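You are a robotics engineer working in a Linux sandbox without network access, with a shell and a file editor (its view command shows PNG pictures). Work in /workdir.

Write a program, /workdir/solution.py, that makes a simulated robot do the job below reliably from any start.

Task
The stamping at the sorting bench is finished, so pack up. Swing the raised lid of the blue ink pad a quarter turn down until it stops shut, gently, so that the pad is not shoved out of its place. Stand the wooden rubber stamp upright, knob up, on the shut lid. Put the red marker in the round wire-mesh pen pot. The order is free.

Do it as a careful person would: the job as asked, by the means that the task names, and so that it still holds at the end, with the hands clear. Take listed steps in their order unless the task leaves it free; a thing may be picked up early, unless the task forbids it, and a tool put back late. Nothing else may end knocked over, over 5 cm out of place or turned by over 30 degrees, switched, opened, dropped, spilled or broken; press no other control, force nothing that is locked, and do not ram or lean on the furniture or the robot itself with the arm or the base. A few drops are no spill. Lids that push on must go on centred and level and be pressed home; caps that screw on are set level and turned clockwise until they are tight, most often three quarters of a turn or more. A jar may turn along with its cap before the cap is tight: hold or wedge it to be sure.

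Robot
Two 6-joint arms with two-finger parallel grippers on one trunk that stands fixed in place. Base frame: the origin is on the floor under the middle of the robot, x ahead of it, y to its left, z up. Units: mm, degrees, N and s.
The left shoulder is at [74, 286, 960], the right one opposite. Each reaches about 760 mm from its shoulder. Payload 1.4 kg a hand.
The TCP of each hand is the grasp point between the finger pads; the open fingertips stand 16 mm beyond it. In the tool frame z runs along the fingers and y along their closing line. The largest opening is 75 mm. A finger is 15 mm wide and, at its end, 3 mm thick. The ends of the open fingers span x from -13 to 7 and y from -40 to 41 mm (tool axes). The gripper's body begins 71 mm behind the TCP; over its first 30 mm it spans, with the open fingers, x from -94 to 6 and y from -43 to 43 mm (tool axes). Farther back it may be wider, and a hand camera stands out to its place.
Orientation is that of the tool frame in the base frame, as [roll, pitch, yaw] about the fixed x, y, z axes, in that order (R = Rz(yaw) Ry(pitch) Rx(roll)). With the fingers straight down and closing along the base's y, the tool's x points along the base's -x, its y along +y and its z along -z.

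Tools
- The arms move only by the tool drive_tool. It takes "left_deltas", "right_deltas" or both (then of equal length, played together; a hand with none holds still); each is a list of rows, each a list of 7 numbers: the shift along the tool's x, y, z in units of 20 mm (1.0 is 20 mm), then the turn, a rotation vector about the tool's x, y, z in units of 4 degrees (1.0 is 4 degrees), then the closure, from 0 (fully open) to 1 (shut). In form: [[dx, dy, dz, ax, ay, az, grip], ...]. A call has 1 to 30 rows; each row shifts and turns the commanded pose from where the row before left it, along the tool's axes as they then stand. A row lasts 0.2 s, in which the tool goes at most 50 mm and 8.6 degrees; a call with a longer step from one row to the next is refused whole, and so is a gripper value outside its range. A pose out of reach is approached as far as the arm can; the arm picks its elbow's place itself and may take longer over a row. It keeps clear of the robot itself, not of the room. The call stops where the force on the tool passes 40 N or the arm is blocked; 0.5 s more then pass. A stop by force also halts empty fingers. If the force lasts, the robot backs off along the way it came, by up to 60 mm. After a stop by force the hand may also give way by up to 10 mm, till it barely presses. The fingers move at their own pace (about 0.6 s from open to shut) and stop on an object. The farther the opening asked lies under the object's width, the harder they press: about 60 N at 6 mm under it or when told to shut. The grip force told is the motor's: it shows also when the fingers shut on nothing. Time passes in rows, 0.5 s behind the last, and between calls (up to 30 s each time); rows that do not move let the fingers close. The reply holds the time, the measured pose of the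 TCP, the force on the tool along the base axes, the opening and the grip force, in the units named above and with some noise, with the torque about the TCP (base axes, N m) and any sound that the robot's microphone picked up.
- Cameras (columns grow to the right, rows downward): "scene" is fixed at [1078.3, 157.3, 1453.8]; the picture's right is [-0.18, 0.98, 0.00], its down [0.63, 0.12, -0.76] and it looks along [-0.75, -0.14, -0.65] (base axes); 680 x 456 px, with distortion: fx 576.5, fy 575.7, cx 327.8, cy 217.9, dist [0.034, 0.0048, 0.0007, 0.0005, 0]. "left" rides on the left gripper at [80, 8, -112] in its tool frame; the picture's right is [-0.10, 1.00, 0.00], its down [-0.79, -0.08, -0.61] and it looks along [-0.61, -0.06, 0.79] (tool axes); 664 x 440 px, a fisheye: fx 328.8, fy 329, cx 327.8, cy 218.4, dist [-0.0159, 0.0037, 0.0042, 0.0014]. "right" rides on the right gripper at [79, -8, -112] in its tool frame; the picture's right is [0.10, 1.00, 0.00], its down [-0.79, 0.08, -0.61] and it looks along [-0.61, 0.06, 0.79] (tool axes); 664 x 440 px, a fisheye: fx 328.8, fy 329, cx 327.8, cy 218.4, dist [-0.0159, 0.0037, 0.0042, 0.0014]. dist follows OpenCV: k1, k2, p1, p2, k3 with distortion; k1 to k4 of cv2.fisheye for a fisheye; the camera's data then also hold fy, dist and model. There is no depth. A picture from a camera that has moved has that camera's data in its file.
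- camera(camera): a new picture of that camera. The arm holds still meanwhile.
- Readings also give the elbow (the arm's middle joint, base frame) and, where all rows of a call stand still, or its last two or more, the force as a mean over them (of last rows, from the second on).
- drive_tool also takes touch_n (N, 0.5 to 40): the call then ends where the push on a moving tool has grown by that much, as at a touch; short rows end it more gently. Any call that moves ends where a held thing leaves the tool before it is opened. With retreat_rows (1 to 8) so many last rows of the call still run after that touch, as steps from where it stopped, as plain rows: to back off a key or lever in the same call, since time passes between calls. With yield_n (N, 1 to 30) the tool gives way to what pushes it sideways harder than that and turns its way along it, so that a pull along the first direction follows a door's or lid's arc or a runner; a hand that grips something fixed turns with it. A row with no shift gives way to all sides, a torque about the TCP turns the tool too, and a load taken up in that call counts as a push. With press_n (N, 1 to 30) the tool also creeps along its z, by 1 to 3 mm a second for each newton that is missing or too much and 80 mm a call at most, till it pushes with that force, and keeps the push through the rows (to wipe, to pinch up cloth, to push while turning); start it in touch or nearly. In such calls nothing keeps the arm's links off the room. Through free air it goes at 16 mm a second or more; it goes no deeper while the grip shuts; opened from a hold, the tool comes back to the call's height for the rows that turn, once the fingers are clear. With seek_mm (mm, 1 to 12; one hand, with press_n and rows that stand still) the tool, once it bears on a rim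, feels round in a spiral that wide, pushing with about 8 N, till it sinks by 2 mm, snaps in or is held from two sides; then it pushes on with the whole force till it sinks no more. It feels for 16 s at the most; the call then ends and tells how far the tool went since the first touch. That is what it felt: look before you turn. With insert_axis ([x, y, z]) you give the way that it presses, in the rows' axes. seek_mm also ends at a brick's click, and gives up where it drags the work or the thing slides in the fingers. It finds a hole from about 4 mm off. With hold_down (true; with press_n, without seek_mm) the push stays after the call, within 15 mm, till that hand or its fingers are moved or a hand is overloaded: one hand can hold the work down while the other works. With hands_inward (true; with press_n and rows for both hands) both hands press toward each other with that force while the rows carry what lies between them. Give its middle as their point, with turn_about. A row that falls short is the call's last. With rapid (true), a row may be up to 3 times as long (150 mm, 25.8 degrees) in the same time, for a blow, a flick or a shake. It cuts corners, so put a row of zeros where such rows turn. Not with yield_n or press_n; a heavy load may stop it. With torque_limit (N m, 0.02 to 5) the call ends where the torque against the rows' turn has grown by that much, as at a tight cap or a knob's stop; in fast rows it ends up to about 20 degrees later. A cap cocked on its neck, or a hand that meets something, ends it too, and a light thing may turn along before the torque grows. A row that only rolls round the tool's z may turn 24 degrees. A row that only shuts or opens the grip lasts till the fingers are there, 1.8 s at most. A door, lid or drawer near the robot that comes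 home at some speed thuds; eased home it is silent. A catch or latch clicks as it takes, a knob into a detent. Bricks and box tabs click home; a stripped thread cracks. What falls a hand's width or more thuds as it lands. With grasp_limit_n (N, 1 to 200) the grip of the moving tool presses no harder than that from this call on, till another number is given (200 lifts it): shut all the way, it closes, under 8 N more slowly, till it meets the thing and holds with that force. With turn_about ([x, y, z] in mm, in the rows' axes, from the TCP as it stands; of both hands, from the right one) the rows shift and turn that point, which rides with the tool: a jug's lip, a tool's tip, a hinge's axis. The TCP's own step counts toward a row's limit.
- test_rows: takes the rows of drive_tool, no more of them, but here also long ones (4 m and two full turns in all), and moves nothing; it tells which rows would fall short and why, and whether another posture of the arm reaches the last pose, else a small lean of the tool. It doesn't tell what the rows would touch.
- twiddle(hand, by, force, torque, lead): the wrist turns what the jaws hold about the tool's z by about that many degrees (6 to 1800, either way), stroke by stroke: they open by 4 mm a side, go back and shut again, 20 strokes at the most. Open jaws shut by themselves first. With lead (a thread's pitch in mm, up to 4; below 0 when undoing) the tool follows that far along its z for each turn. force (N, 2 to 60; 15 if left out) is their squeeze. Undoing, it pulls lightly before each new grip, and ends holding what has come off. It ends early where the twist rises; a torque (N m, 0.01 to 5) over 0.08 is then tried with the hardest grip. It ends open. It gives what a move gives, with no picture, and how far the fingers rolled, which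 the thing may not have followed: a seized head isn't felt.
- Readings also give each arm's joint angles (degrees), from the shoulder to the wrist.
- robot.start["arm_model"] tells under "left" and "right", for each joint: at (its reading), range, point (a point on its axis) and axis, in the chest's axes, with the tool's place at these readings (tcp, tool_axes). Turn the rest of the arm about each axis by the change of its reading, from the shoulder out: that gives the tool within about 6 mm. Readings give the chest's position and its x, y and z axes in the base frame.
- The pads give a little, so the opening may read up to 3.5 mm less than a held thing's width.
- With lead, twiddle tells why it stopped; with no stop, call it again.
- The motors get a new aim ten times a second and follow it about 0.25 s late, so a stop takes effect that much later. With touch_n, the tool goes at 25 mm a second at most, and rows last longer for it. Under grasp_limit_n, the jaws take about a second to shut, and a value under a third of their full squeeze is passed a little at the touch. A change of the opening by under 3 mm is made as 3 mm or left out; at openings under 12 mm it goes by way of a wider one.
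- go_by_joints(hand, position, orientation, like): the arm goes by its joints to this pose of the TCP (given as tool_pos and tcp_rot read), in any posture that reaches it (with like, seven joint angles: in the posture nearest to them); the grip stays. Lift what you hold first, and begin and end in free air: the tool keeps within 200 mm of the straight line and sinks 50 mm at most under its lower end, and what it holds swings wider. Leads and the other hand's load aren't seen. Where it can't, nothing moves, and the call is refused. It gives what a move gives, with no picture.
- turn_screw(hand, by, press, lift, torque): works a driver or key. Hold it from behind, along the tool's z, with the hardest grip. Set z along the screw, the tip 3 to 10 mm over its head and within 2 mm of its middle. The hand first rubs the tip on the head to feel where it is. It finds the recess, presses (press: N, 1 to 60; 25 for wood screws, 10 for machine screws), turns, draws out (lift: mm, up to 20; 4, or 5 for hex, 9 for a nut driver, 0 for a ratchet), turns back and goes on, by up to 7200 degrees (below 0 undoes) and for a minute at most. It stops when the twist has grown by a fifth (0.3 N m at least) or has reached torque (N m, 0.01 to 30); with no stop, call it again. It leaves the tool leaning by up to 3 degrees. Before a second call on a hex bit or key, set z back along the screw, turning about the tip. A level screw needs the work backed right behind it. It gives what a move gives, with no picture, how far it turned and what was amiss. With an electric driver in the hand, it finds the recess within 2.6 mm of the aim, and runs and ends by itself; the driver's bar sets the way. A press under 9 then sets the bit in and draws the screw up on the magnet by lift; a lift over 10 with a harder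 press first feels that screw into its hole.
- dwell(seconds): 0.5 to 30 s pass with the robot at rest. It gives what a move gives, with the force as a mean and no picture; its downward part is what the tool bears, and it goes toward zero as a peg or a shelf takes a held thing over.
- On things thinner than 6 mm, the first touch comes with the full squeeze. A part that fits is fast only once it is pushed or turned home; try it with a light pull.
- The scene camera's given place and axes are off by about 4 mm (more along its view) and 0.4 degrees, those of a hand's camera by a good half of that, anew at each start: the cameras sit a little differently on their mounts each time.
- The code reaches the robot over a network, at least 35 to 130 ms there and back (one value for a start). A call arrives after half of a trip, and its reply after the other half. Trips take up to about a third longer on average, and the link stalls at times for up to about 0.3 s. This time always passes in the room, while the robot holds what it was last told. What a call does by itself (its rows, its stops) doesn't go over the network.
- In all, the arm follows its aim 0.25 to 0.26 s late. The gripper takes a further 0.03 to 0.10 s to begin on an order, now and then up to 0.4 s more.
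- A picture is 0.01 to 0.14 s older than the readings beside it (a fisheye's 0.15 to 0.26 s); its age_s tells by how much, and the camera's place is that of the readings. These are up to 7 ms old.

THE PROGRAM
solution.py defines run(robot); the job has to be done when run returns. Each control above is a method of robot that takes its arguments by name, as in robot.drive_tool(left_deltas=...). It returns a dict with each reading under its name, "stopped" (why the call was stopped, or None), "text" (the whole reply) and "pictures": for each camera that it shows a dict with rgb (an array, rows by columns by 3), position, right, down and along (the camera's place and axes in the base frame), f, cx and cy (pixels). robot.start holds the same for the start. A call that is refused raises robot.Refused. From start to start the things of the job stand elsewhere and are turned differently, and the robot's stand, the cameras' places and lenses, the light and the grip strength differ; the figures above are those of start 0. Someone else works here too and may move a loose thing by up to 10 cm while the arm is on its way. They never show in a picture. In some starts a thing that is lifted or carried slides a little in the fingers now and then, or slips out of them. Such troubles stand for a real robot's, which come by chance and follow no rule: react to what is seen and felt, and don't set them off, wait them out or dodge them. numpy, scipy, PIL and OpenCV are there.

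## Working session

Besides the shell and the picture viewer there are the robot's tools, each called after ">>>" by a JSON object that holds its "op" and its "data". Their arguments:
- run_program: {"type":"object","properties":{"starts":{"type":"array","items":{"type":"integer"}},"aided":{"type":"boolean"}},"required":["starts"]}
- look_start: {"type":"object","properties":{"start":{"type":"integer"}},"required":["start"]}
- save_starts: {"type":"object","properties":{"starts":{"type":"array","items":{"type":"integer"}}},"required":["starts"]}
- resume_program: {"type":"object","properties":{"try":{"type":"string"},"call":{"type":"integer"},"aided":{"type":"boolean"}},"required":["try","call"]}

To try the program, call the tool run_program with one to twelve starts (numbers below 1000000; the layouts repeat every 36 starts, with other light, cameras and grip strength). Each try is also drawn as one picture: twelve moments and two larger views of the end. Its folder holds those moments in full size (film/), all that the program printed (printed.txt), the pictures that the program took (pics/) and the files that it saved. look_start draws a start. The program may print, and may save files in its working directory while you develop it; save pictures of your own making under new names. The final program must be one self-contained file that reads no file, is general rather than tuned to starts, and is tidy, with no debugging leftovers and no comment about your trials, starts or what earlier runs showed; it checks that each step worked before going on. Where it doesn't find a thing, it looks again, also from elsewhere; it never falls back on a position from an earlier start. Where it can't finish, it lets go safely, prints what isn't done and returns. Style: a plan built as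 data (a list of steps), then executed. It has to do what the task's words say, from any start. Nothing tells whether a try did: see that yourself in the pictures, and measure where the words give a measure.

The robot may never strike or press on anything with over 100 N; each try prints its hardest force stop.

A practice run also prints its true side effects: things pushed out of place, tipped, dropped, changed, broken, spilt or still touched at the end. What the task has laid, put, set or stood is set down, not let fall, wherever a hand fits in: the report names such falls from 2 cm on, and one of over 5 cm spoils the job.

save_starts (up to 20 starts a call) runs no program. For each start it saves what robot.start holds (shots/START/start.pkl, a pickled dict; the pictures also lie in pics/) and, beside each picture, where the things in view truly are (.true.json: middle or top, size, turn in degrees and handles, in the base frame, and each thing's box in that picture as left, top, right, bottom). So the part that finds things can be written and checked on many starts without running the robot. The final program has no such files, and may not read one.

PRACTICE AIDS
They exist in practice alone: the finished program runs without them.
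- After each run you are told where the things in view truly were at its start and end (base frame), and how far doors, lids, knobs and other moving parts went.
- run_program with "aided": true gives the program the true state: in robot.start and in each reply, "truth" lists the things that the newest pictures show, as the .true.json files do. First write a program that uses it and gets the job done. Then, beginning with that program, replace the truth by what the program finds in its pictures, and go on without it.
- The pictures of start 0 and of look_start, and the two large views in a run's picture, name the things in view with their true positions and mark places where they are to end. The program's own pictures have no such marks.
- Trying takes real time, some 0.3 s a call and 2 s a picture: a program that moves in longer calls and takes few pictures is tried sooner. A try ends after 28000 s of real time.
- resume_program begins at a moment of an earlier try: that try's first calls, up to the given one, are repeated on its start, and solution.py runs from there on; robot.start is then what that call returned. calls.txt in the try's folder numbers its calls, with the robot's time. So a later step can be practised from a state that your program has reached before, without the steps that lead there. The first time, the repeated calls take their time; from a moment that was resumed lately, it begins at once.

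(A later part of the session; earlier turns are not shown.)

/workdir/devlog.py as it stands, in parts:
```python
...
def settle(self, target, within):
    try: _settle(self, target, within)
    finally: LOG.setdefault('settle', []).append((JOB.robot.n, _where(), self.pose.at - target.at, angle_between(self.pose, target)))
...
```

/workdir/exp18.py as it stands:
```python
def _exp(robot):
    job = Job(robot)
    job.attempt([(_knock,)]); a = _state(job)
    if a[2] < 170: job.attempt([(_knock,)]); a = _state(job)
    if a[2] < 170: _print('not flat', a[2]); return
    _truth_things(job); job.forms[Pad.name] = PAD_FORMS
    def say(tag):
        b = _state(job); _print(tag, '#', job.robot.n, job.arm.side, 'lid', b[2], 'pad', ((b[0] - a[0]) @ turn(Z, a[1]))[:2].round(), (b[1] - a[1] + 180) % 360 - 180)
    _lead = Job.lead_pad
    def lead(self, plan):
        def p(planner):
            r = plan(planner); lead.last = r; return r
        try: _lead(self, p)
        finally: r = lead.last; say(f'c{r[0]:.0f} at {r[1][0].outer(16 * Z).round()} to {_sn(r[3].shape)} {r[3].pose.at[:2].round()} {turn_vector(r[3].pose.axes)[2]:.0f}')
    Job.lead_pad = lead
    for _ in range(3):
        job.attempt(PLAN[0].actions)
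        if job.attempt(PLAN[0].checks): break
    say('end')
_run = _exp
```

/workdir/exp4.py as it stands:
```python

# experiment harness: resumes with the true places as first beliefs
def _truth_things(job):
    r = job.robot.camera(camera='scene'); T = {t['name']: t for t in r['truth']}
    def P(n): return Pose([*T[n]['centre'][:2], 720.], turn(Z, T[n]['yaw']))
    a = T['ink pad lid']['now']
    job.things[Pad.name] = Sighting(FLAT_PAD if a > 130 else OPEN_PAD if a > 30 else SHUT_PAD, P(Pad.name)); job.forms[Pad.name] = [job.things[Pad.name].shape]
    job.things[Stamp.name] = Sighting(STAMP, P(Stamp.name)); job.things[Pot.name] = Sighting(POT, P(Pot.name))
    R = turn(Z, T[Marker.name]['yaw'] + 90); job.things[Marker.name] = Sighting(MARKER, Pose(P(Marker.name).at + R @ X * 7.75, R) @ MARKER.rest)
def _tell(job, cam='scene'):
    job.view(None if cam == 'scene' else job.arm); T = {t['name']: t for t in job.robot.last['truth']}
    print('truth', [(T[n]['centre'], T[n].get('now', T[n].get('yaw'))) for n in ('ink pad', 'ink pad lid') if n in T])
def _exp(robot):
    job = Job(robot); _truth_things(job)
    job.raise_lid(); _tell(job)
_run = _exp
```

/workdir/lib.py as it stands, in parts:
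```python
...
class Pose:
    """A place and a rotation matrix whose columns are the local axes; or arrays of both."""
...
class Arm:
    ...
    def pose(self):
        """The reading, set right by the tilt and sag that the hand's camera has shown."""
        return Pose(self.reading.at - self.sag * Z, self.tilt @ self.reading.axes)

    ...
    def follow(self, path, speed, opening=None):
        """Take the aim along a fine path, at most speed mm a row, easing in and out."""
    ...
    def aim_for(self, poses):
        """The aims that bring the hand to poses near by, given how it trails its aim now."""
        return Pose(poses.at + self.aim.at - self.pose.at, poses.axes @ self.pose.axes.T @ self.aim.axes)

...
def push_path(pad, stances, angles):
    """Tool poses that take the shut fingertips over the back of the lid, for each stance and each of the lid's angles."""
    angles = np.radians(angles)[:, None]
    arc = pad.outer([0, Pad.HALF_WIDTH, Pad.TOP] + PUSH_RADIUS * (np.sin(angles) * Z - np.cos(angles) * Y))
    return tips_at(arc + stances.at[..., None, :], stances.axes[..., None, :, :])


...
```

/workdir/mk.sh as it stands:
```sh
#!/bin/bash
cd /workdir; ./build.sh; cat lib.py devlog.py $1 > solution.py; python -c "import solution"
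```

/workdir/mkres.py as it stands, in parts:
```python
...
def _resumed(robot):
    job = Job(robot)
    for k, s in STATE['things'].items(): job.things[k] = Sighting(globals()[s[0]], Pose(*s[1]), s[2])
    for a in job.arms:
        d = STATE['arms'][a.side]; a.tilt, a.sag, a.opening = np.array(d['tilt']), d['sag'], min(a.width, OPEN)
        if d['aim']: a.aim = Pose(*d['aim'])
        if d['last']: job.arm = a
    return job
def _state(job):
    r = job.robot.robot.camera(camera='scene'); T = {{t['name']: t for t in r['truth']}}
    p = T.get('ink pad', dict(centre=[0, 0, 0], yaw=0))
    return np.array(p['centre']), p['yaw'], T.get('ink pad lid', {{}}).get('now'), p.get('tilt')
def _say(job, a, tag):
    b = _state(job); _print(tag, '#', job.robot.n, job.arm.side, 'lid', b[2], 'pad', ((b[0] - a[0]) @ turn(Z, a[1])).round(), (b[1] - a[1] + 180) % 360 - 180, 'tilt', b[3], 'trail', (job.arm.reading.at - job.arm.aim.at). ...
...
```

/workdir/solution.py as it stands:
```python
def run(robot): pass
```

```bash
cd /workdir; for f in exp?.py exp1?.py exp2?.py; do echo "== $f $(date -r $f +%H:%M) $(wc -l <$f)"; head -3 $f | cut -c1-160; done; grep -il "ease\|thud\|catch" *.py | head -20
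```

```text
== exp1.py 17:05 18

def _exp(robot):
    job = Job(robot); job.park(*job.arms); job.survey(); self = job
== exp2.py 17:10 35

def _exp(robot):
    job = Job(robot); job.park(*job.arms); job.survey(); self = job
== exp3.py 17:18 39

def _exp(robot):
    job = Job(robot); job.park(*job.arms); job.survey(); self = job
== exp4.py 19:56 16

# experiment harness: resumes with the true places as first beliefs
def _truth_things(job):
== exp5.py 19:27 19

def _exp(robot):
    job = Job(robot); _truth_things(job); self = job
== exp6.py 19:44 29

def _path(pad, lean, angles, RAD=57):
    angles = np.asarray(angles, float)
== exp7.py 19:40 11

def _exp(robot):
    r = robot.robot
== exp8.py 19:51 27

def _lid(job):
    r = job.robot.robot.camera(camera='scene' if job.arm.pose.at[2] > 900 else job.arm.side); T = {t['name']: t for t in r['truth']}
== exp9.py 19:56 28
def _lid(job):
    r = job.robot.robot.camera(camera='scene' if job.arm.pose.at[2] > 900 else job.arm.side); T = {t['name']: t for t in r['truth']}
    return np.array(T['ink pad']['centre']), T['ink pad']['yaw'], T['ink pad lid']['now']
== exp10.py 20:13 10
_follow = Arm.follow
def _fo(self, path, speed, opening=None):
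    if _where()[-1:] != ['raise_lid'] or self.side != JOB.arm.side: return _follow(self, path, speed, opening)
== exp11.py 20:12 9
def _exp(robot):
    job = Job(robot); _truth_things(job); arm = job.arms[1]; job.take_turn(arm); rng = np.random.default_rng(0)
    spot = tips_at(np.array([480., -290, 720]), hand_axes(0, 30, 30))
== exp12.py 01:57 21
VARIANTS = [1, 2]
def _state(job):
    r = job.robot.robot.camera(camera='scene'); T = {t['name']: t for t in r['truth']}
== exp13.py 21:15 22

# drop the stamp on purpose: (loaded call number, row share)
import random as _r
== exp14.py 22:15 18
VARIANTS = [1, 2]
_follow = Arm.follow
def _f2(arm, path, speed, opening=None):
== exp15.py 23:11 25

# ======== harness: swing the marker in the fingers about its tip on the bench
SWINGS = [15, 19, 22, 25, 28, 31, 36, 42, 50]
== exp16.py 00:02 29
def _raise(self):
    self.forms[Pad.name] = PAD_FORMS
    way, swivel, slip, arm = cheapest([(*Planner(arm, self.things).raising(), arm) for arm in self.arms], "reach the flat lid")
== exp17.py 00:08 37
def _raise(self):
    global PIVOTS, SWIVELS, ASKEW
    PIVOTS, SWIVELS, ASKEW = (V,), (0,), (0,)
== exp18.py 04:31 20
def _exp(robot):
    job = Job(robot)
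    job.attempt([(_knock,)]); a = _state(job)
== exp19.py 01:09 24
LID_WALLS = LID_WALLS[3:]
def _lead(self, plan):
    way, _, _, arm = cheapest([(*plan(Planner(arm, self.things)), arm) for arm in self.arms], "take hold of the lid")
== exp20.py 01:45 11
def _exp(robot):
    job = _resumed(robot); a = _state(job); _follow = Arm.follow
    def follow(self, path, speed, opening=None):
== exp21.py 01:47 9
def _exp(robot):
    job = _resumed(robot); a = _state(job); _drive = Arm.drive; on = []
    def drive(self, aims, openings=None, **k):
== exp22.py 01:51 22
VARIANTS = [7, 14, 14, 7]
def _exp(robot):
    job = Job(robot); job.survey_pad = lambda: ORIGIN
== exp23.py 05:36 9
# off-centre push and off-centre stamp, forced
_ps = push_stances
def push_stances(b, h):
== exp24.py 05:42 8
def _exp(robot):
    job = _resumed(robot); arm = job.arm; a = _state(job); pad = job.things[Pad.name].pose
    s = Pose(np.zeros(3), arm.pose.axes); d = (arm.pose.at - push_path(pad, s, [PUSH_START])[0].at) @ pad.axes[:, 0]
lib.py
```

```bash
cd /workdir; for f in exp1.py exp2.py exp3.py exp5.py exp6.py exp8.py exp9.py; do echo "== $f"; cat $f | cut -c1-220; done; grep -l "thud" runs/0[01]*/printed.txt | head
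```

```text
== exp1.py

def _exp(robot):
    job = Job(robot); job.park(*job.arms); job.survey(); self = job
    plans = [(*plan_push(self.planner(arm), self.things[Pad.name]), arm) for arm in self.arms]
    cost, axes, arm = min(plans, key=lambda plan: plan[0])
    def arc(a):
        return push_path(self.things[Pad.name].pose, axes, a)
    self.inspect(arm, Pad.name, arc([127])[0].shifted(90 * Z), OPEN)
    cost, axes = plan_push(self.planner(arm), self.things[Pad.name])
    self.inspect(arm, Pad.name, arc([127])[0].shifted(55 * Z), OPEN)
    self.travel(arm, arc([127])[0].shifted(50 * Z), 0.0)
    arm.settle(arc([127])[0], 3)
    for a in range(105, 0, -6):
        arm.line(arc([a])[0], 3)
        self.view(arm)
        m = LOG['moves'][-1]
        print(a, TRUE['ink pad lid']['now'], TRUE['ink pad']['centre'], m['pos'], m['extra'])
_run = _exp
== exp2.py

def _exp(robot):
    job = Job(robot); job.park(*job.arms); job.survey(); self = job
    arm = self.arms[1]
    pad = self.things[Pad.name].pose
    best = None
    def hand(pad, axes, sg, d, z, op):
        return Pose(pad.outer([0, 36 - d, z]) - axes @ [0, sg * op / 2, 16], axes)
    for side, flip in product(range(-40, 41, 10), (0, 180)):
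        axes = pad.axes @ turn(X, 12) @ turn(Y, side) @ np.diag([-1., 1, -1]) @ turn(Z, flip)
        sg = 1 if flip else -1
        P = Planner(arm, {**self.things, Pad.name: self.things[Pad.name]._replace(shape=SHUT_PAD)})
        c = P.strain(Pose.stack([hand(pad, axes, sg, *k, 40) for k in [(20, 100), (20, 58), (78, 18)]]), 60, (Pad.name, BENCH)).max() + abs(side) / 30
        if best is None or c < best[0]: best = c, axes, sg, side
    c, axes, sg, side = best; print(c, side)
    H = lambda d, z, op: hand(self.things[Pad.name].pose, axes, sg, d, z, op)
    self.inspect(arm, Pad.name, H(24, 150, 44), OPEN)
    self.inspect(arm, Pad.name, H(24, 110, 44), OPEN)
    self.travel(arm, H(24, 100, 44), 44.)
    arm.settle(H(24, 100, 44), 3)
    arm.settle(H(24, 58, 44), 3)
    def say(a):
        self.view(arm); m = LOG['moves'][-1]
        tip = self.things[Pad.name].pose.inner(arm.pose.outer([0, sg * arm.width / 2, 16]))
        print(a, 'lid', TRUE['ink pad lid']['now'], TRUE['ink pad']['centre'], 'd,z', round(36 - tip[1], 1), round(tip[2], 1), m['extra'])
    say('in')
    for d, z, op in [(30, 54, 30), (36, 52, 24), (36, 50, 44), (34, 36, 60), (40, 24, 75), (46, ZEND, 75)]:
        arm.line(H(d, z, op), 3, op); say((d, z))
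    arm.settle(H(50, ZEND, 75), 1.5); say('s')
    for d in range(52, 82, 2):
        arm.line(H(d, ZEND, 75), 1); say(d)
        if TRUE['ink pad lid']['now'] < 0.5: break
    self.view()
    arm.line(arm.pose.shifted(60 * Z))
_run = _exp
== exp3.py

def _exp(robot):
    job = Job(robot); job.park(*job.arms); job.survey(); self = job
    arm = self.arms[1]
    pad = self.things[Pad.name].pose
    best = None
    def hand(pad, axes, sg, d, z, op):
        return Pose(pad.outer([0, 36 - d, z]) - axes @ [0, sg * op / 2, 16], axes)
    for side, flip in product(range(-40, 41, 10), (0, 180)):
        axes = pad.axes @ turn(X, 32) @ turn(Y, side) @ np.diag([-1., 1, -1]) @ turn(Z, flip)
        sg = 1 if flip else -1
        P = Planner(arm, {**self.things, Pad.name: self.things[Pad.name]._replace(shape=SHUT_PAD)})
        c = P.strain(Pose.stack([hand(pad, axes, sg, *k, 40) for k in [(20, 100), (20, 58), (78, 18)]]), 60, (Pad.name, BENCH)).max() + abs(side) / 30
        if best is None or c < best[0]: best = c, axes, sg, side
    c, axes, sg, side = best; print(c, side)
    H = lambda d, z, op: hand(self.things[Pad.name].pose, axes, sg, d, z, op)
    self.inspect(arm, Pad.name, H(24, 150, 44), OPEN)
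    self.inspect(arm, Pad.name, H(24, 110, 44), OPEN)
    t = self.things[Pad.name]; self.things[Pad.name] = t._replace(pose=Pose([*t.pose.at[:2], 720], t.pose.axes))
    self.travel(arm, H(26, 100, 44), 44.)
    arm.settle(H(26, 100, 44), 3)
    arm.settle(H(26, 40, 44), 3)
    def say(a):
        self.view(arm); m = LOG['moves'][-1]
        tip = self.things[Pad.name].pose.inner(arm.pose.outer([0, sg * arm.width / 2, 16]))
        print(a, 'lid', TRUE['ink pad lid']['now'], TRUE['ink pad']['centre'][:2], 'd,z', round(36 - tip[1], 1), round(tip[2], 1), m['extra'] or '')
    say('in')
    for d, z, op in [(34, 42, 30), (40, 40, 26), (46, 34, 32), (52, 29, 36)]:
        arm.line(H(d, z, op), 3, op); say((d, z))
    arm.settle(H(58, ZEND, 36), 1.5); say('s')
    for op in np.linspace(36, 75, 11)[1:]:
        arm.grip(op, 3); say(round(op))
        if TRUE['ink pad lid']['now'] < 0.5: break
    for k in range(5):
        if TRUE['ink pad lid']['now'] < 0.5: break
        arm.line(arm.pose.shifted(-2 * self.things[Pad.name].pose.axes[:, 1]), 1); say(k)
    self.view()
    arm.line(arm.pose.backed(60))
_run = _exp
== exp5.py

def _exp(robot):
    job = Job(robot); _truth_things(job); self = job
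    axes, arm = cheapest([(*self.planner(arm).lift(), arm) for arm in self.arms], "reach the flat lid")
    self.take_turn(arm)
    def at(angle): return lift_path(self.things[Pad.name].pose, axes, [angle])[0]
    self.face(Pad.name, at(LIFT_START).shifted(110 * Z)); self.look(Pad.name)
    self.travel(at(LIFT_START).shifted(60 * Z)); self.confirm(Pad.name)
    arm.settle(at(LIFT_START).shifted(25 * Z), 3)
    arm.sag += arm.lower(at(LIFT_START), 12)
    arm.line(arm.pose.shifted(8 * Z), 5)
    w = 75
    for k in range(3):
        w -= 4; arm.grip(w); _tell(self, 'hand')
    inward = -self.things[Pad.name].pose.axes[:, 1]
    for k in range(4):
        aims = Pose.stack([arm.aim.shifted((i + 1) * (2.5 * Z + 0.3 * k * inward)) for i in range(4)])
        arm.drive(aims, [w - 3.1 * (i + 1) * (k < 2) for i in range(4)]); w = arm.opening; _tell(self, 'hand')
_run = _exp
== exp6.py

def _path(pad, lean, angles, RAD=57):
    angles = np.asarray(angles, float)
    lids = pad @ Pose([0, Pad.HALF_WIDTH, Pad.HINGE_Z], turn(X, 180 - angles))
    axes = turn(X, lean - (180 - angles)) @ hand_axes(-90, 0)
    at = [-(Pad.HALF_LENGTH - 2), RAD, -4] - axes @ [0, 0, 16.0] * [1, 1, 0] + np.outer(tip_depth(axes), Z)
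    return lids @ Pose(at, axes)
def _lid(job):
    r = job.robot.robot.camera(camera=job.arm.side); T = {t['name']: t for t in r['truth']}
    return T['ink pad']['centre'], T['ink pad lid']['now']
def _exp(robot):
    job = Job(robot); _truth_things(job); self = job
    arm = self.arms[1]
    self.take_turn(arm)
    def at(angle): return _path(self.things[Pad.name].pose, -25, [angle])[0]
    self.face(Pad.name, at(180).shifted(110 * Z)); self.look(Pad.name)
    self.travel(at(180).shifted(60 * Z), LIFT_OPENING); self.confirm(Pad.name)
    arm.settle(at(180).shifted(25 * Z), 3)
    h = arm.lower(at(180), 12); print('height', h); arm.sag += h
    for i, o in enumerate([2.9, 2.7, 2.8, 2.6] * 6):
      try:
        arm.grip(o, 3, grasp_limit_n=200 if i % 8 < 4 else 1); arm.grip(o, 3); g = [LOG['moves'][-k]['g'] for k in (2, 1)]; w = arm.width
        if g[1] > 0.3 and g[1] < 4:
            for angle in (168, 155): arm.line(at(angle), 6)
            _print(o, w, g, LOG['moves'][-1]['g'], _lid(self))
            arm.line(at(165), 6); arm.grip(14, 2); arm.lower(at(180), 8)
        else: _print(o, w, g); arm.grip(14, 2)
      except Setback as e: _print(e); arm.grip(14, 2); arm.lower(at(180), 8)
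_run = _exp
== exp8.py

def _lid(job):
    r = job.robot.robot.camera(camera='scene' if job.arm.pose.at[2] > 900 else job.arm.side); T = {t['name']: t for t in r['truth']}
    return T['ink pad']['centre'], T['ink pad']['yaw'], T['ink pad lid']['now']
def _tip(pad, axes, r, e, w=75.):
    r, e = np.asarray(r, float), np.radians(e)
    tips = [0, 36, 8.] + np.stack([0 * r, r * np.cos(e), r * np.sin(e)], -1)
    finger = -np.sign(axes[2, 1]) * w / 2 * axes[:, 1]
    return tips_at(pad.outer(tips) - finger, axes)
def _exp(robot):
    job = Job(robot); _truth_things(job); self = job
    arm = self.arms[1]; self.take_turn(arm)
    for slope, speed, intr in ((25, 12, 4), (25, 12, 8), (25, 25, 8), (25, 6, 8)):
        pad = lambda: self.things[Pad.name].pose
        axes = pad().axes @ turn(X, -slope) @ hand_axes(0, 24)
        self.face(Pad.name, _tip(pad(), axes, 80, -5.8).shifted(110 * Z)); self.look(Pad.name)
        self.travel(_tip(pad(), axes, 80, -5.8).shifted(60 * Z)); self.confirm(Pad.name)
        arm.settle(_tip(pad(), axes, 80, -5.8).shifted(25 * Z), 3)
        h = arm.lower(_tip(pad(), axes, 80, -5.8), 12); arm.sag += h; a = _lid(self)
        arm.line(arm.pose.shifted(4 * Z), 5)
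        arm.line(_tip(pad(), axes, 72, -6.4), 3); b = _lid(self)
        e = np.array([-6.4, -5.5, 0, 5, 10, 20, 30, 45, 60, 75, 90, 100]); r = np.interp(e, [-6.4, -5.5, 55, 90], [72, 68, 69 - intr, 58])
        arm.follow(arm.aim_for(_tip(pad(), axes, r, e)), speed); c = _lid(self)
        _print(slope, speed, intr, round(h, 1), a, b, c)
        if c[2] < 170: break
        arm.line(arm.pose.shifted(50 * Z))
_run = _exp
== exp9.py
def _lid(job):
    r = job.robot.robot.camera(camera='scene' if job.arm.pose.at[2] > 900 else job.arm.side); T = {t['name']: t for t in r['truth']}
    return np.array(T['ink pad']['centre']), T['ink pad']['yaw'], T['ink pad lid']['now']
def _tip(pad, axes, r, e, w=75.):
    r, e = np.asarray(r, float), np.radians(e)
    tips = [0, 36, 8.] + np.stack([0 * r, r * np.cos(e), r * np.sin(e)], -1)
    finger = -np.sign(axes[2, 1]) * w / 2 * axes[:, 1]
    return tips_at(pad.outer(tips) - finger, axes)
def _exp(robot):
    job = Job(robot); _truth_things(job); self = job
    arm = self.arms[1]; self.take_turn(arm)
    for slope, inward, up in ((25, 2, 3),):
        pad = lambda: self.things[Pad.name].pose
        axes = pad().axes @ turn(X, -slope) @ hand_axes(0, 24)
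        self.face(Pad.name, _tip(pad(), axes, 80, -5.8).shifted(110 * Z)); self.look(Pad.name)
        self.travel(_tip(pad(), axes, 80, -5.8).shifted(60 * Z)); self.confirm(Pad.name)
        arm.settle(_tip(pad(), axes, 80, -5.8).shifted(25 * Z), 3)
        h = arm.lower(_tip(pad(), axes, 80, -5.8), 12); arm.sag += h; a = _lid(self); p0 = arm.pose.at; A = pad().axes
        def tell(tag):
            b = _lid(self); _print(tag, 'hand', ((arm.pose.at - p0) @ A).round(1), 'lag', ((arm.reading.at - arm.aim.at) @ A).round(1), 'pad', ((b[0] - a[0]) @ A).round(), b[1], 'lid', b[2]); return b
        arm.line(arm.pose.shifted(4 * Z), 5); tell('up')
        for i in range(10):
            arm.line(arm.pose.shifted(A @ [0, -3, 0]), 3); b = tell('in')
            if np.linalg.norm(b[0] - a[0]) > 1.5: break
        for i in range(14):
            arm.line(arm.pose.shifted(A @ [0, -inward, up]), 3); b = tell('lift')
        arm.line(arm.pose.shifted(50 * Z))
_run = _exp
runs/005_start0/printed.txt
runs/005_start5/printed.txt
runs/005_start9/printed.txt
runs/006_start0/printed.txt
runs/006_start9/printed.txt
runs/007_start0/printed.txt
runs/008_start23/printed.txt
runs/008_start9/printed.txt
```

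```bash
cd /workdir; for f in runs/00[5-9]_start*/printed.txt runs/010_start*/printed.txt; do echo "== $f"; cut -c1-130 $f | head -24; done | head -170
```

```text
== runs/005_start0/printed.txt
  #6 right nk pad85.0 0.79 0.78 0.78 0.77 at [462, -168, 727] tilt [-2.1, -1.2] err [-1, -6, -1] -3 0.9s
  #8 right nk pad85.0 0.70 0.70 0.70 0.69 at [462, -169, 726] tilt [-3.0, -0.7] err [-1, -7, -2] -3 1.3s
105 85.0 [463.0, -162.0, 726.0] [402.5, -160.2, 797.1] {}
99 84.5 [463.0, -162.0, 726.0] [413.1, -160.5, 801.2] {}
93 81.0 [463.0, -162.0, 726.0] [416.7, -164.4, 801.6] {}
87 75.3 [463.0, -162.0, 726.0] [424.0, -163.6, 805.2] {}
81 71.3 [463.0, -162.0, 726.0] [428.5, -164.3, 803.3] {}
75 39.0 [463.0, -162.0, 726.0] [432.1, -166.4, 799.5] {}
69 -0.0 [463.0, -162.0, 726.0] [442.0, -165.1, 800.8] {'heard': 'thud'}
63 -0.0 [463.0, -162.0, 726.0] [442.6, -169.1, 797.1] {}
57 -0.0 [463.0, -162.0, 726.0] [450.3, -167.7, 795.8] {}
51 -0.0 [463.0, -162.0, 726.0] [451.4, -169.0, 790.6] {}
45 -0.0 [463.0, -162.0, 726.0] [458.8, -169.7, 789.1] {}
39 -0.0 [463.0, -162.0, 726.0] [458.9, -170.8, 784.3] {}
33 -0.0 [463.0, -162.0, 726.0] [463.3, -171.1, 777.7] {}
27 -0.0 [463.0, -162.0, 726.0] [466.2, -171.4, 775.8] {}
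21 -0.0 [463.0, -162.0, 726.0] [468.7, -170.8, 768.7] {}
15 -0.0 [463.0, -162.0, 726.0] [470.8, -171.6, 766.1] {}
9 -0.0 [463.0, -162.0, 726.0] [472.7, -172.9, 761.6] {}
3 -0.0 [463.0, -162.0, 726.0] [472.7, -173.1, 753.3] {}
== runs/005_start5/printed.txt
  #6 right nk pad85.0 0.65 0.64 0.63 0.62 at [527, -41, 724] tilt [0.0, -1.6] err [0, -1, -4] 1 0.9s
  #8 right nk pad85.0 0.66 0.66 0.65 0.65 at [528, -42, 723] tilt [-0.1, -1.8] err [1, -2, -5] 1 1.3s
105 85.0 [527.0, -40.0, 726.0] [474.8, -61.8, 794.7] {}
99 85.0 [527.0, -40.0, 726.0] [483.0, -59.0, 800.2] {}
93 80.6 [527.0, -40.0, 726.0] [488.4, -58.4, 799.4] {}
87 75.1 [527.0, -40.0, 726.0] [494.9, -57.1, 800.0] {}
81 70.6 [527.0, -40.0, 726.0] [499.3, -54.6, 800.2] {}
75 -0.0 [527.0, -40.0, 726.0] [503.3, -52.5, 797.4] {'heard': 'thud'}
69 -0.0 [527.0, -40.0, 726.0] [509.1, -51.2, 796.1] {}
63 -0.0 [527.0, -40.0, 726.0] [513.1, -49.4, 794.6] {}
57 -0.0 [527.0, -40.0, 726.0] [518.8, -47.2, 792.4] {}
51 -0.0 [527.0, -40.0, 726.0] [522.5, -47.4, 788.7] {}
45 -0.0 [527.0, -40.0, 726.0] [526.2, -46.2, 785.0] {}
39 -0.0 [527.0, -40.0, 726.0] [529.5, -44.3, 779.6] {}
33 -0.0 [527.0, -40.0, 726.0] [533.8, -41.8, 777.2] {}
27 -0.0 [527.0, -40.0, 726.0] [534.8, -41.5, 771.1] {}
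21 -0.0 [527.0, -40.0, 726.0] [538.3, -41.0, 766.4] {}
15 -0.0 [527.0, -40.0, 726.0] [537.2, -42.0, 762.0] {}
9 -0.0 [527.0, -40.0, 726.0] [540.9, -40.1, 756.4] {}
3 -0.0 [527.0, -40.0, 726.0] [542.7, -39.8, 751.1] {}
== runs/005_start9/printed.txt
  #5 right nk pad85.0 0.67 0.66 0.65 0.65 at [500, -94, 725] tilt [3.4, -1.7] err [4, 0, -3] 2 1.1s
  #7 right nk pad85.0 0.61 0.60 0.49 0.47 at [501, -97, 726] tilt [1.9, -1.6] err [5, -3, -2] 2 1.3s
105 85.0 [496.0, -94.0, 726.0] [490.9, -48.2, 789.4] {}
99 83.1 [496.0, -94.0, 726.0] [494.2, -52.9, 800.6] {}
93 79.0 [496.0, -94.0, 726.0] [496.7, -59.8, 803.5] {}
87 72.8 [496.0, -94.0, 726.0] [496.6, -65.7, 802.4] {}
81 69.5 [496.0, -94.0, 726.0] [496.9, -69.5, 802.0] {}
75 -0.0 [496.0, -94.0, 726.0] [498.9, -76.0, 801.0] {'heard': 'thud'}
69 -0.0 [496.0, -94.0, 726.0] [497.4, -80.1, 799.2] {}
63 -0.0 [496.0, -94.0, 726.0] [498.2, -85.6, 796.2] {}
57 -0.0 [496.0, -94.0, 726.0] [499.1, -88.5, 795.5] {}
51 -0.0 [496.0, -94.0, 726.0] [497.5, -96.0, 789.7] {}
45 -0.0 [496.0, -94.0, 726.0] [500.5, -98.9, 789.6] {}
39 -0.0 [496.0, -94.0, 726.0] [499.6, -102.7, 783.2] {}
33 -0.0 [496.0, -94.0, 726.0] [500.5, -104.3, 780.8] {}
27 -0.0 [496.0, -94.0, 726.0] [501.8, -107.9, 777.0] {}
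21 -0.0 [496.0, -94.0, 726.0] [501.4, -108.6, 773.5] {}
15 -0.0 [496.0, -94.0, 726.0] [501.0, -113.0, 763.8] {}
9 -0.0 [496.0, -94.0, 726.0] [499.6, -114.1, 757.7] {}
3 -0.0 [496.0, -94.0, 726.0] [500.3, -114.3, 751.6] {}
== runs/006_start0/printed.txt
0.2959726592037497 0
  #6 right nk pad85.0 0.74 0.74 0.73 0.51 at [460, -169, 729] tilt [-0.9, -1.4] err [-3, -7, 1] -3 1.0s
  #8 right nk pad85.0 0.56 0.52 0.44 0.42 at [462, -170, 732] tilt [-0.0, -1.8] err [-1, -8, 4] -4 1.4s
in lid 85.0 [463.0, -162.0, 726.0] d,z 22.8 56.1 {}
(30, 58) lid 77.5 [463.0, -162.0, 726.0] d,z 32.8 68.4 {}
(36, 56) lid 57.8 [463.0, -162.0, 726.0] d,z 33.8 56.0 {}
(42, 52) lid 48.3 [463.0, -162.0, 726.0] d,z 43.6 51.5 {}
(46, 44) lid -0.0 [463.0, -162.0, 726.0] d,z 45.3 38.8 {'heard': 'thud'}
(52, 34) lid -0.0 [463.0, -162.0, 726.0] d,z 51.8 30.7 {}
(56, 16) lid -0.0 [463.0, -162.0, 726.0] d,z 60.1 26.7 {}
s lid -0.0 [463.0, -162.0, 726.0] d,z 58.6 15.2 {}
60 lid -0.0 [463.0, -162.0, 726.0] d,z 60.2 15.7 {}
== runs/006_start9/printed.txt
0.3333333333333333 -10
  #5 right nk pad85.0 0.65 0.65 0.65 0.54 at [502, -98, 728] tilt [1.4, -3.7] err [6, -4, 0] 2 1.3s
  #7 right nk pad85.0 0.64 0.64 0.55 0.55 at [501, -98, 729] tilt [1.2, -3.5] err [5, -4, 1] 2 1.2s
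in lid 85.0 [496.0, -94.0, 726.0] d,z 24.2 58.7 {}
(30, 58) lid 80.8 [496.0, -94.0, 726.0] d,z 29.3 61.2 {}
(36, 56) lid 68.0 [496.0, -94.0, 726.0] d,z 36.1 56.9 {}
(42, 52) lid 51.8 [496.0, -94.0, 726.0] d,z 42.0 54.2 {}
(46, 44) lid 43.6 [496.0, -94.0, 726.0] d,z 48.4 51.4 {}
(52, 34) lid -0.0 [496.0, -94.0, 726.0] d,z 50.9 34.1 {'heard': 'thud'}
(56, 16) lid -0.0 [496.0, -94.0, 726.0] d,z 54.2 16.9 {}
s lid -0.0 [495.0, -96.0, 726.0] d,z 58.7 15.6 {}
60 lid -0.0 [495.0, -96.0, 726.0] d,z 59.6 14.5 {}
== runs/007_start0/printed.txt
0.2959726592037497 0
  #6 right nk pad85.0 0.73 0.73 0.73 0.50 at [460, -172, 728] tilt [-1.3, -1.5] err [-3, -10, 0] -3 1.0s
  #8 right nk pad85.0 0.57 0.57 0.43 0.43 at [464, -169, 733] tilt [-0.2, -1.8] err [1, -7, 5] -3 1.2s
in lid 85.0 [463.0, -162.0, 726.0] d,z 25.1 58.3 {}
(30, 54) lid 75.2 [463.0, -162.0, 726.0] d,z 32.4 61.5 {}
(36, 52) lid 53.4 [462.0, -162.0, 726.0] d,z 36.0 54.2 {}
(36, 50) lid 35.1 [447.0, -163.0, 726.0] d,z 37.0 41.6 {}
(34, 36) lid -0.0 [446.0, -163.0, 726.0] d,z 33.6 34.8 {'heard': 'thud'}
(40, 24) lid -0.0 [446.0, -163.0, 726.0] d,z 41.0 27.5 {}
(46, 15) lid -0.0 [446.0, -163.0, 726.0] d,z 44.9 21.3 {}
s lid -0.0 [446.0, -163.0, 726.0] d,z 50.6 14.8 {}
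52 lid -0.0 [446.0, -163.0, 726.0] d,z 51.2 15.2 {}
== runs/007_start7/printed.txt
0.4887001629109739 -10
  #6 right nk pad85.0 0.63 0.62 0.61 0.55 at [427, -120, 734] tilt [3.2, 1.5] err [9, 6, 6] 1 1.1s
  #8 right nk pad85.0 0.53 0.53 0.47 0.47 at [428, -121, 733] tilt [2.4, 0.9] err [10, 5, 5] 1 1.3s
in lid 85.0 [418.0, -126.0, 726.0] d,z 23.9 57.5 {}
(30, 54) lid 83.7 [418.0, -126.0, 726.0] d,z 30.8 45.8 {}
(36, 52) lid 70.5 [418.0, -126.0, 726.0] d,z 37.4 49.0 {}
(36, 50) lid 70.5 [418.0, -126.0, 726.0] d,z 37.6 52.9 {}
(34, 36) lid 70.5 [418.0, -126.0, 726.0] d,z 34.0 40.7 {}
(40, 24) lid 70.5 [418.0, -126.0, 726.0] d,z 38.9 24.1 {}
(46, 15) lid 70.5 [418.0, -126.0, 726.0] d,z 43.1 15.5 {}
s lid 60.3 [414.0, -127.0, 726.0] d,z 49.9 13.7 {}
52 lid 45.7 [413.0, -127.0, 726.0] d,z 51.7 13.4 {}
54 lid 44.6 [411.0, -126.0, 726.0] d,z 55.7 13.5 {}
56 lid 41.8 [410.0, -126.0, 726.0] d,z 59.1 13.5 {}
58 lid 41.2 [410.0, -126.0, 726.0] d,z 59.6 13.9 {}
60 lid 39.5 [410.0, -126.0, 726.0] d,z 60.8 13.7 {}
62 lid 38.6 [410.0, -126.0, 726.0] d,z 62.5 16.2 {}
64 lid 35.8 [410.0, -126.0, 726.0] d,z 64.7 14.9 {}
66 lid 35.6 [410.0, -126.0, 726.0] d,z 65.0 15.4 {}
68 lid 32.5 [410.0, -126.0, 726.0] d,z 68.1 14.5 {}
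70 lid 30.4 [410.0, -126.0, 726.0] d,z 69.9 15.1 {}
72 lid 27.8 [411.0, -126.0, 726.0] d,z 72.6 16.1 {}
74 lid 26.4 [411.0, -126.0, 726.0] d,z 73.5 16.0 {}
76 lid 22.9 [411.0, -126.0, 726.0] d,z 75.8 13.7 {}
== runs/007_start9/printed.txt
0.3333333333333333 -10
  #5 right nk pad85.0 0.66 0.66 0.66 0.58 at [499, -95, 721] tilt [2.4, -1.6] err [3, -1, -7] 2 1.0s
  #7 right nk pad85.0 0.67 0.63 0.62 0.51 at [500, -95, 721] tilt [3.2, -1.9] err [4, -1, -7] 2 1.1s
in lid 85.0 [496.0, -94.0, 726.0] d,z 24.2 55.5 {}
(30, 54) lid 79.2 [496.0, -94.0, 726.0] d,z 30.1 47.8 {}
(36, 52) lid 54.9 [496.0, -94.0, 726.0] d,z 37.6 45.3 {}
(36, 50) lid 51.3 [496.0, -94.0, 726.0] d,z 40.8 52.0 {}
(34, 36) lid 54.3 [496.0, -92.0, 726.0] d,z 33.2 46.1 {}
(40, 24) lid 39.5 [495.0, -86.0, 726.0] d,z 39.3 23.8 {}
(46, 15) lid 36.0 [495.0, -84.0, 726.0] d,z 41.6 18.2 {}
s lid 32.9 [493.0, -91.0, 726.0] d,z 51.8 16.0 {}
52 lid 32.8 [493.0, -91.0, 726.0] d,z 52.0 16.1 {}
54 lid 32.6 [493.0, -91.0, 726.0] d,z 52.6 16.0 {}
56 lid 32.3 [493.0, -91.0, 726.0] d,z 52.9 16.0 {}
58 lid 31.8 [493.0, -91.0, 726.0] d,z 53.5 15.9 {}
60 lid 31.9 [494.0, -94.0, 726.0] d,z 56.0 16.0 {}
62 lid 32.4 [497.0, -100.0, 726.0] d,z 62.4 15.8 {}
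64 lid 32.7 [497.0, -102.0, 726.0] d,z 64.5 15.9 {}
66 lid 32.6 [497.0, -104.0, 726.0] d,z 66.2 15.9 {}
68 lid 32.6 [497.0, -104.0, 726.0] d,z 66.6 15.7 {}
70 lid 32.3 [497.0, -105.0, 726.0] d,z 67.8 15.7 {}
72 lid 32.2 [497.0, -108.0, 726.0] d,z 70.3 16.0 {}
74 lid 32.2 [497.0, -111.0, 726.0] d,z 73.1 15.7 {}
76 lid 32.9 [496.0, -115.0, 726.0] d,z 77.6 15.9 {}
== runs/008_start18/printed.txt
Traceback (most recent call last):
  File "solution.py", line 1065, in run
    try: _run(_Spy(robot))
         ~~~~^^^^^^^^^^^^^
  File "solution.py", line 1071, in _exp
    job = Job(robot); job.park(*job.arms); job.survey(); self = job
                      ~~~~~~~~^^^^^^^^^^^
  File "solution.py", line 859, in park
    self.travel(arm, home, OPEN)
    ~~~~~~~~~~~^^^^^^^^^^^^^^^^^
  File "solution.py", line 851, in travel
    path = self.planner(arm).route(arm.pose, target, max(opening, arm.width), arm.load)
  File "solution.py", line 723, in route
    raise Setback(f"the {self.arm.side} arm has no free way")
<run_path>.Setback: the left arm has no free way
== runs/008_start23/printed.txt
0.0 0
```

```bash
cd /workdir; ls -d runs/00[89]* runs/01[0-2]*; for f in runs/008_start{23,9}/printed.txt runs/009_start*/printed.txt ; do echo "== $f"; cut -c1-100 $f | grep -v "^  #" | head -22; done | head -120
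```

```text
runs/008_start18
runs/008_start23
runs/008_start7
runs/008_start9
runs/009_start1
runs/009_start2
runs/009_start3
runs/009_start4
runs/009_start5
runs/009_start6
runs/009_start7
runs/009_start8
runs/010_start10
runs/010_start11
runs/010_start12
runs/010_start13
runs/011_start10
runs/011_start13
runs/011_start14
runs/011_start15
runs/011_start16
runs/011_start17
runs/011_start19
runs/011_start20
runs/011_start21
runs/011_start22
runs/011_start24
runs/011_start32
runs/012_start19
== runs/008_start23/printed.txt
0.0 0
in lid 85.0 [528.0, -233.0] d,z 26.5 38.6 
(34, 42) lid 45.0 [528.0, -233.0] d,z 39.3 30.8 
(40, 40) lid 47.5 [528.0, -233.0] d,z 40.0 39.5 
(46, 34) lid 43.0 [528.0, -233.0] d,z 44.5 35.9 
(52, 29) lid 34.7 [528.0, -233.0] d,z 52.2 29.2 
s lid 26.0 [528.0, -233.0] d,z 59.7 22.7 
40 lid 24.5 [528.0, -233.0] d,z 61.0 22.0 
44 lid 23.0 [528.0, -233.0] d,z 62.3 21.3 
48 lid 19.9 [528.0, -233.0] d,z 64.8 19.7 
52 lid 18.2 [528.0, -233.0] d,z 66.2 18.9 
56 lid 16.6 [528.0, -233.0] d,z 67.5 18.0 
59 lid 12.7 [528.0, -233.0] d,z 70.2 16.4 
63 lid 10.6 [529.0, -233.0] d,z 71.4 15.8 
67 lid 8.6 [529.0, -233.0] d,z 72.7 15.0 
71 lid -0.0 [529.0, -233.0] d,z 75.2 13.4 {'heard': 'thud'}
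== runs/008_start9/printed.txt
0.0 0
in lid 77.2 [496.0, -94.0] d,z 25.8 37.9 
(34, 42) lid 73.3 [496.0, -94.0] d,z 30.4 43.4 
(40, 40) lid 45.8 [496.0, -94.0] d,z 42.6 40.6 
(46, 34) lid 43.2 [496.0, -94.0] d,z 45.5 38.9 
(52, 29) lid 38.3 [496.0, -94.0] d,z 51.5 37.1 
s lid 25.6 [495.0, -92.0] d,z 58.1 23.9 
40 lid 22.4 [495.0, -92.0] d,z 59.5 20.7 
44 lid 20.9 [495.0, -92.0] d,z 60.7 20.0 
48 lid 17.7 [495.0, -92.0] d,z 63.5 18.3 
52 lid 16.0 [495.0, -92.0] d,z 64.7 17.6 
56 lid 14.2 [495.0, -92.0] d,z 66.0 16.7 
59 lid 10.6 [495.0, -92.0] d,z 68.7 15.1 
63 lid 8.6 [495.0, -91.0] d,z 70.1 14.3 
67 lid 2.7 [495.0, -91.0] d,z 71.3 13.5 
71 lid -0.0 [495.0, -91.0] d,z 74.0 11.9 {'heard': 'thud'}
== runs/009_start1/printed.txt
== runs/009_start2/printed.txt
Traceback (most recent call last):
  File "solution.py", line 1070, in run
    try: _run(_Spy(robot))
         ~~~~^^^^^^^^^^^^^
  File "solution.py", line 1003, in run
    job.carry(MARKER_TO_POT)
    ~~~~~~~~~^^^^^^^^^^^^^^^
  File "solution.py", line 980, in carry
    self.inspect(arm, errand.target, entry)
    ~~~~~~~~~~~~^^^^^^^^^^^^^^^^^^^^^^^^^^^
  File "solution.py", line 903, in inspect
    return self.look(arm, name, 130)
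           ~~~~~~~~~^^^^^^^^^^^^^^^^
  File "solution.py", line 895, in look
    raise Setback(f"the {name} is not where it was")
<run_path>.Setback: the pen pot is not where it was
== runs/009_start3/printed.txt
== runs/009_start4/printed.txt
== runs/009_start5/printed.txt
Traceback (most recent call last):
  File "solution.py", line 1070, in run
    try: _run(_Spy(robot))
         ~~~~^^^^^^^^^^^^^
  File "solution.py", line 1003, in run
    job.carry(MARKER_TO_POT)
    ~~~~~~~~~^^^^^^^^^^^^^^^
  File "solution.py", line 978, in carry
    arm = self.pick(errand)
  File "solution.py", line 973, in pick
    arm.line(arm.pose.shifted(55 * Z), 10)
    ~~~~~~~~^^^^^^^^^^^^^^^^^^^^^^^^^^^^^^
  File "solution.py", line 626, in line
    self.follow(Pose.stack([self.aim, self.aim_for(target)]), speed, opening)
    ~~~~~~~~~~~^^^^^^^^^^^^^^^^^^^^^^^^^^^^^^^^^^^^^^^^^^^^^^^^^^^^^^^^^^^^^^
  File "solution.py", line 619, in follow
    self.drive(aims, opening)
    ~~~~~~~~~~^^^^^^^^^^^^^^^
  File "solution.py", line 607, in drive
    raise Setback(f"the {self.side} arm stopped short ({reply['stopped']})")
<run_path>.Setback: the left arm stopped short (stopped in row 8 (left hand): the held thing left th
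== runs/009_start6/printed.txt
== runs/009_start7/printed.txt
== runs/009_start8/printed.txt
```

```bash
cd /workdir; cat > exp24.py <<'E'
def _exp(robot):
    job = _resumed(robot); arm = job.arm; a = _state(job); pad = job.things[Pad.name].pose
    s = Pose(np.zeros(3), arm.pose.axes); s = Pose(0 * pad.axes[:, 0], arm.pose.axes)
    arm.settle(push_path(pad, s, [PUSH_START])[0], 3); _say(job, a, 'centred')
    arm.follow(arm.aim_for(push_path(pad, s, np.linspace(PUSH_START, 12, 24))), 5); _say(job, a, 'end')
_run = _exp
E
python3 mkres.py 076:3 19 exp24.py
```

```text
(no output)
```

>>> {"op": "resume_program", "data": {"try": "076_start3", "call": 19, "aided": true}}

```text
start 3: the program ran to its end; ended at 49 s after 8 calls; force stops 0; side effects: ink pad was pushed out of place; picture: runs/084_start3/film.png
truly, at the start (base frame, mm): ink pad lid middle [422.0, -2.0, 764.0], turned to 85.0 degrees (shut 0.0, open 180.0); rubber stamp middle [354.0, -43.0, 759.0], turned -63.0 degrees; ink pad middle [459.0, -14.0, 726.0], turned 72.0 degrees; red marker middle [465.0, 105.0, 727.0], turned -90.0 degrees; pen pot middle [518.0, 249.0, 769.0], turned 79.0 degrees; marker cap middle [532.0, 105.0, 727.0], turned -90.0 degrees
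truly, at the end (base frame, mm): ink pad lid middle [483.0, -62.0, 733.0], turned to -0.0 degrees (shut 0.0, open 180.0); rubber stamp middle [354.0, -43.0, 759.0], turned -63.0 degrees; ink pad middle [483.0, -62.0, 726.0], turned 74.0 degrees; red marker middle [465.0, 105.0, 727.0], turned -90.0 degrees; pen pot middle [518.0, 249.0, 769.0], turned 79.0 degrees; marker cap middle [532.0, 105.0, 727.0], turned -90.0 degrees; extra large white button middle [650.0, 108.0, 730.0], turned -73.0 degrees; oblong clear tub middle [699.0, 41.0, 754.0], turned -92.0 degrees; oblong transfer offcut middle [700.0, -227.0, 725.0], its own corners [[685.0, -202.0, 724.0], [687.0, -254.0, 724.0], [715.0, -253.0, 724.0], [713.0, -201.0, 724.0]], 100% lying open; cut-out transfer middle [723.0, -211.0, 725.0], its own corners [[697.0, -186.0, 724.0], [697.0, -235.0, 726.0], [749.0, -217.0, 724.0], [749.0, -204.0, 724.0]], 100% lying open; pointed transfer offcut middle [736.0, -261.0, 724.0], its own corners [[721.0, -251.0, 724.0], [721.0, -251.0, 724.0], [747.0, -273.0, 724.0], [750.0, -252.0, 724.0]], 100% lying open; yellow paper scrap middle [745.0, 222.0, 724.0], its own corners [[736.0, 226.0, 724.0], [743.0, 213.0, 724.0], [753.0, 219.0, 724.0], [746.0, 232.0, 724.0]], 100% lying open; yellow paper scrap middle [781.0, 208.0, 724.0], its own corners [[778.0, 217.0, 724.0], [773.0, 203.0, 724.0], [784.0, 199.0, 724.0], [789.0, 213.0, 724.0]], 100% lying open; coral bowl middle [864.0, -111.0, 763.0], turned -90.0 degrees; peach lid middle [692.0, 328.0, 732.0], turned -90.0 degrees; small blue button middle [822.0, 192.0, 729.0], turned -37.0 degrees
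truly, parts that move: ink pad lid turns from 0 (shut) to 180 (open) degrees: 85 at the start, -0 to 85 on the way, -0 at the end
centred # 4 left lid 85.0 pad [0. 0. 0.] 0.0 tilt 0 trail [ 0. -1.  3.] w 0.0
end # 5 left lid -0.0 pad [-38. -38.   0.] 2.0 tilt 0 trail [-3. -0.  5.] w 0.0
```

```bash
cd /workdir; cat exp4.py exp12.py exp18.py > v/x.py; ./mk.sh v/x.py
```

```text
(no output)
```

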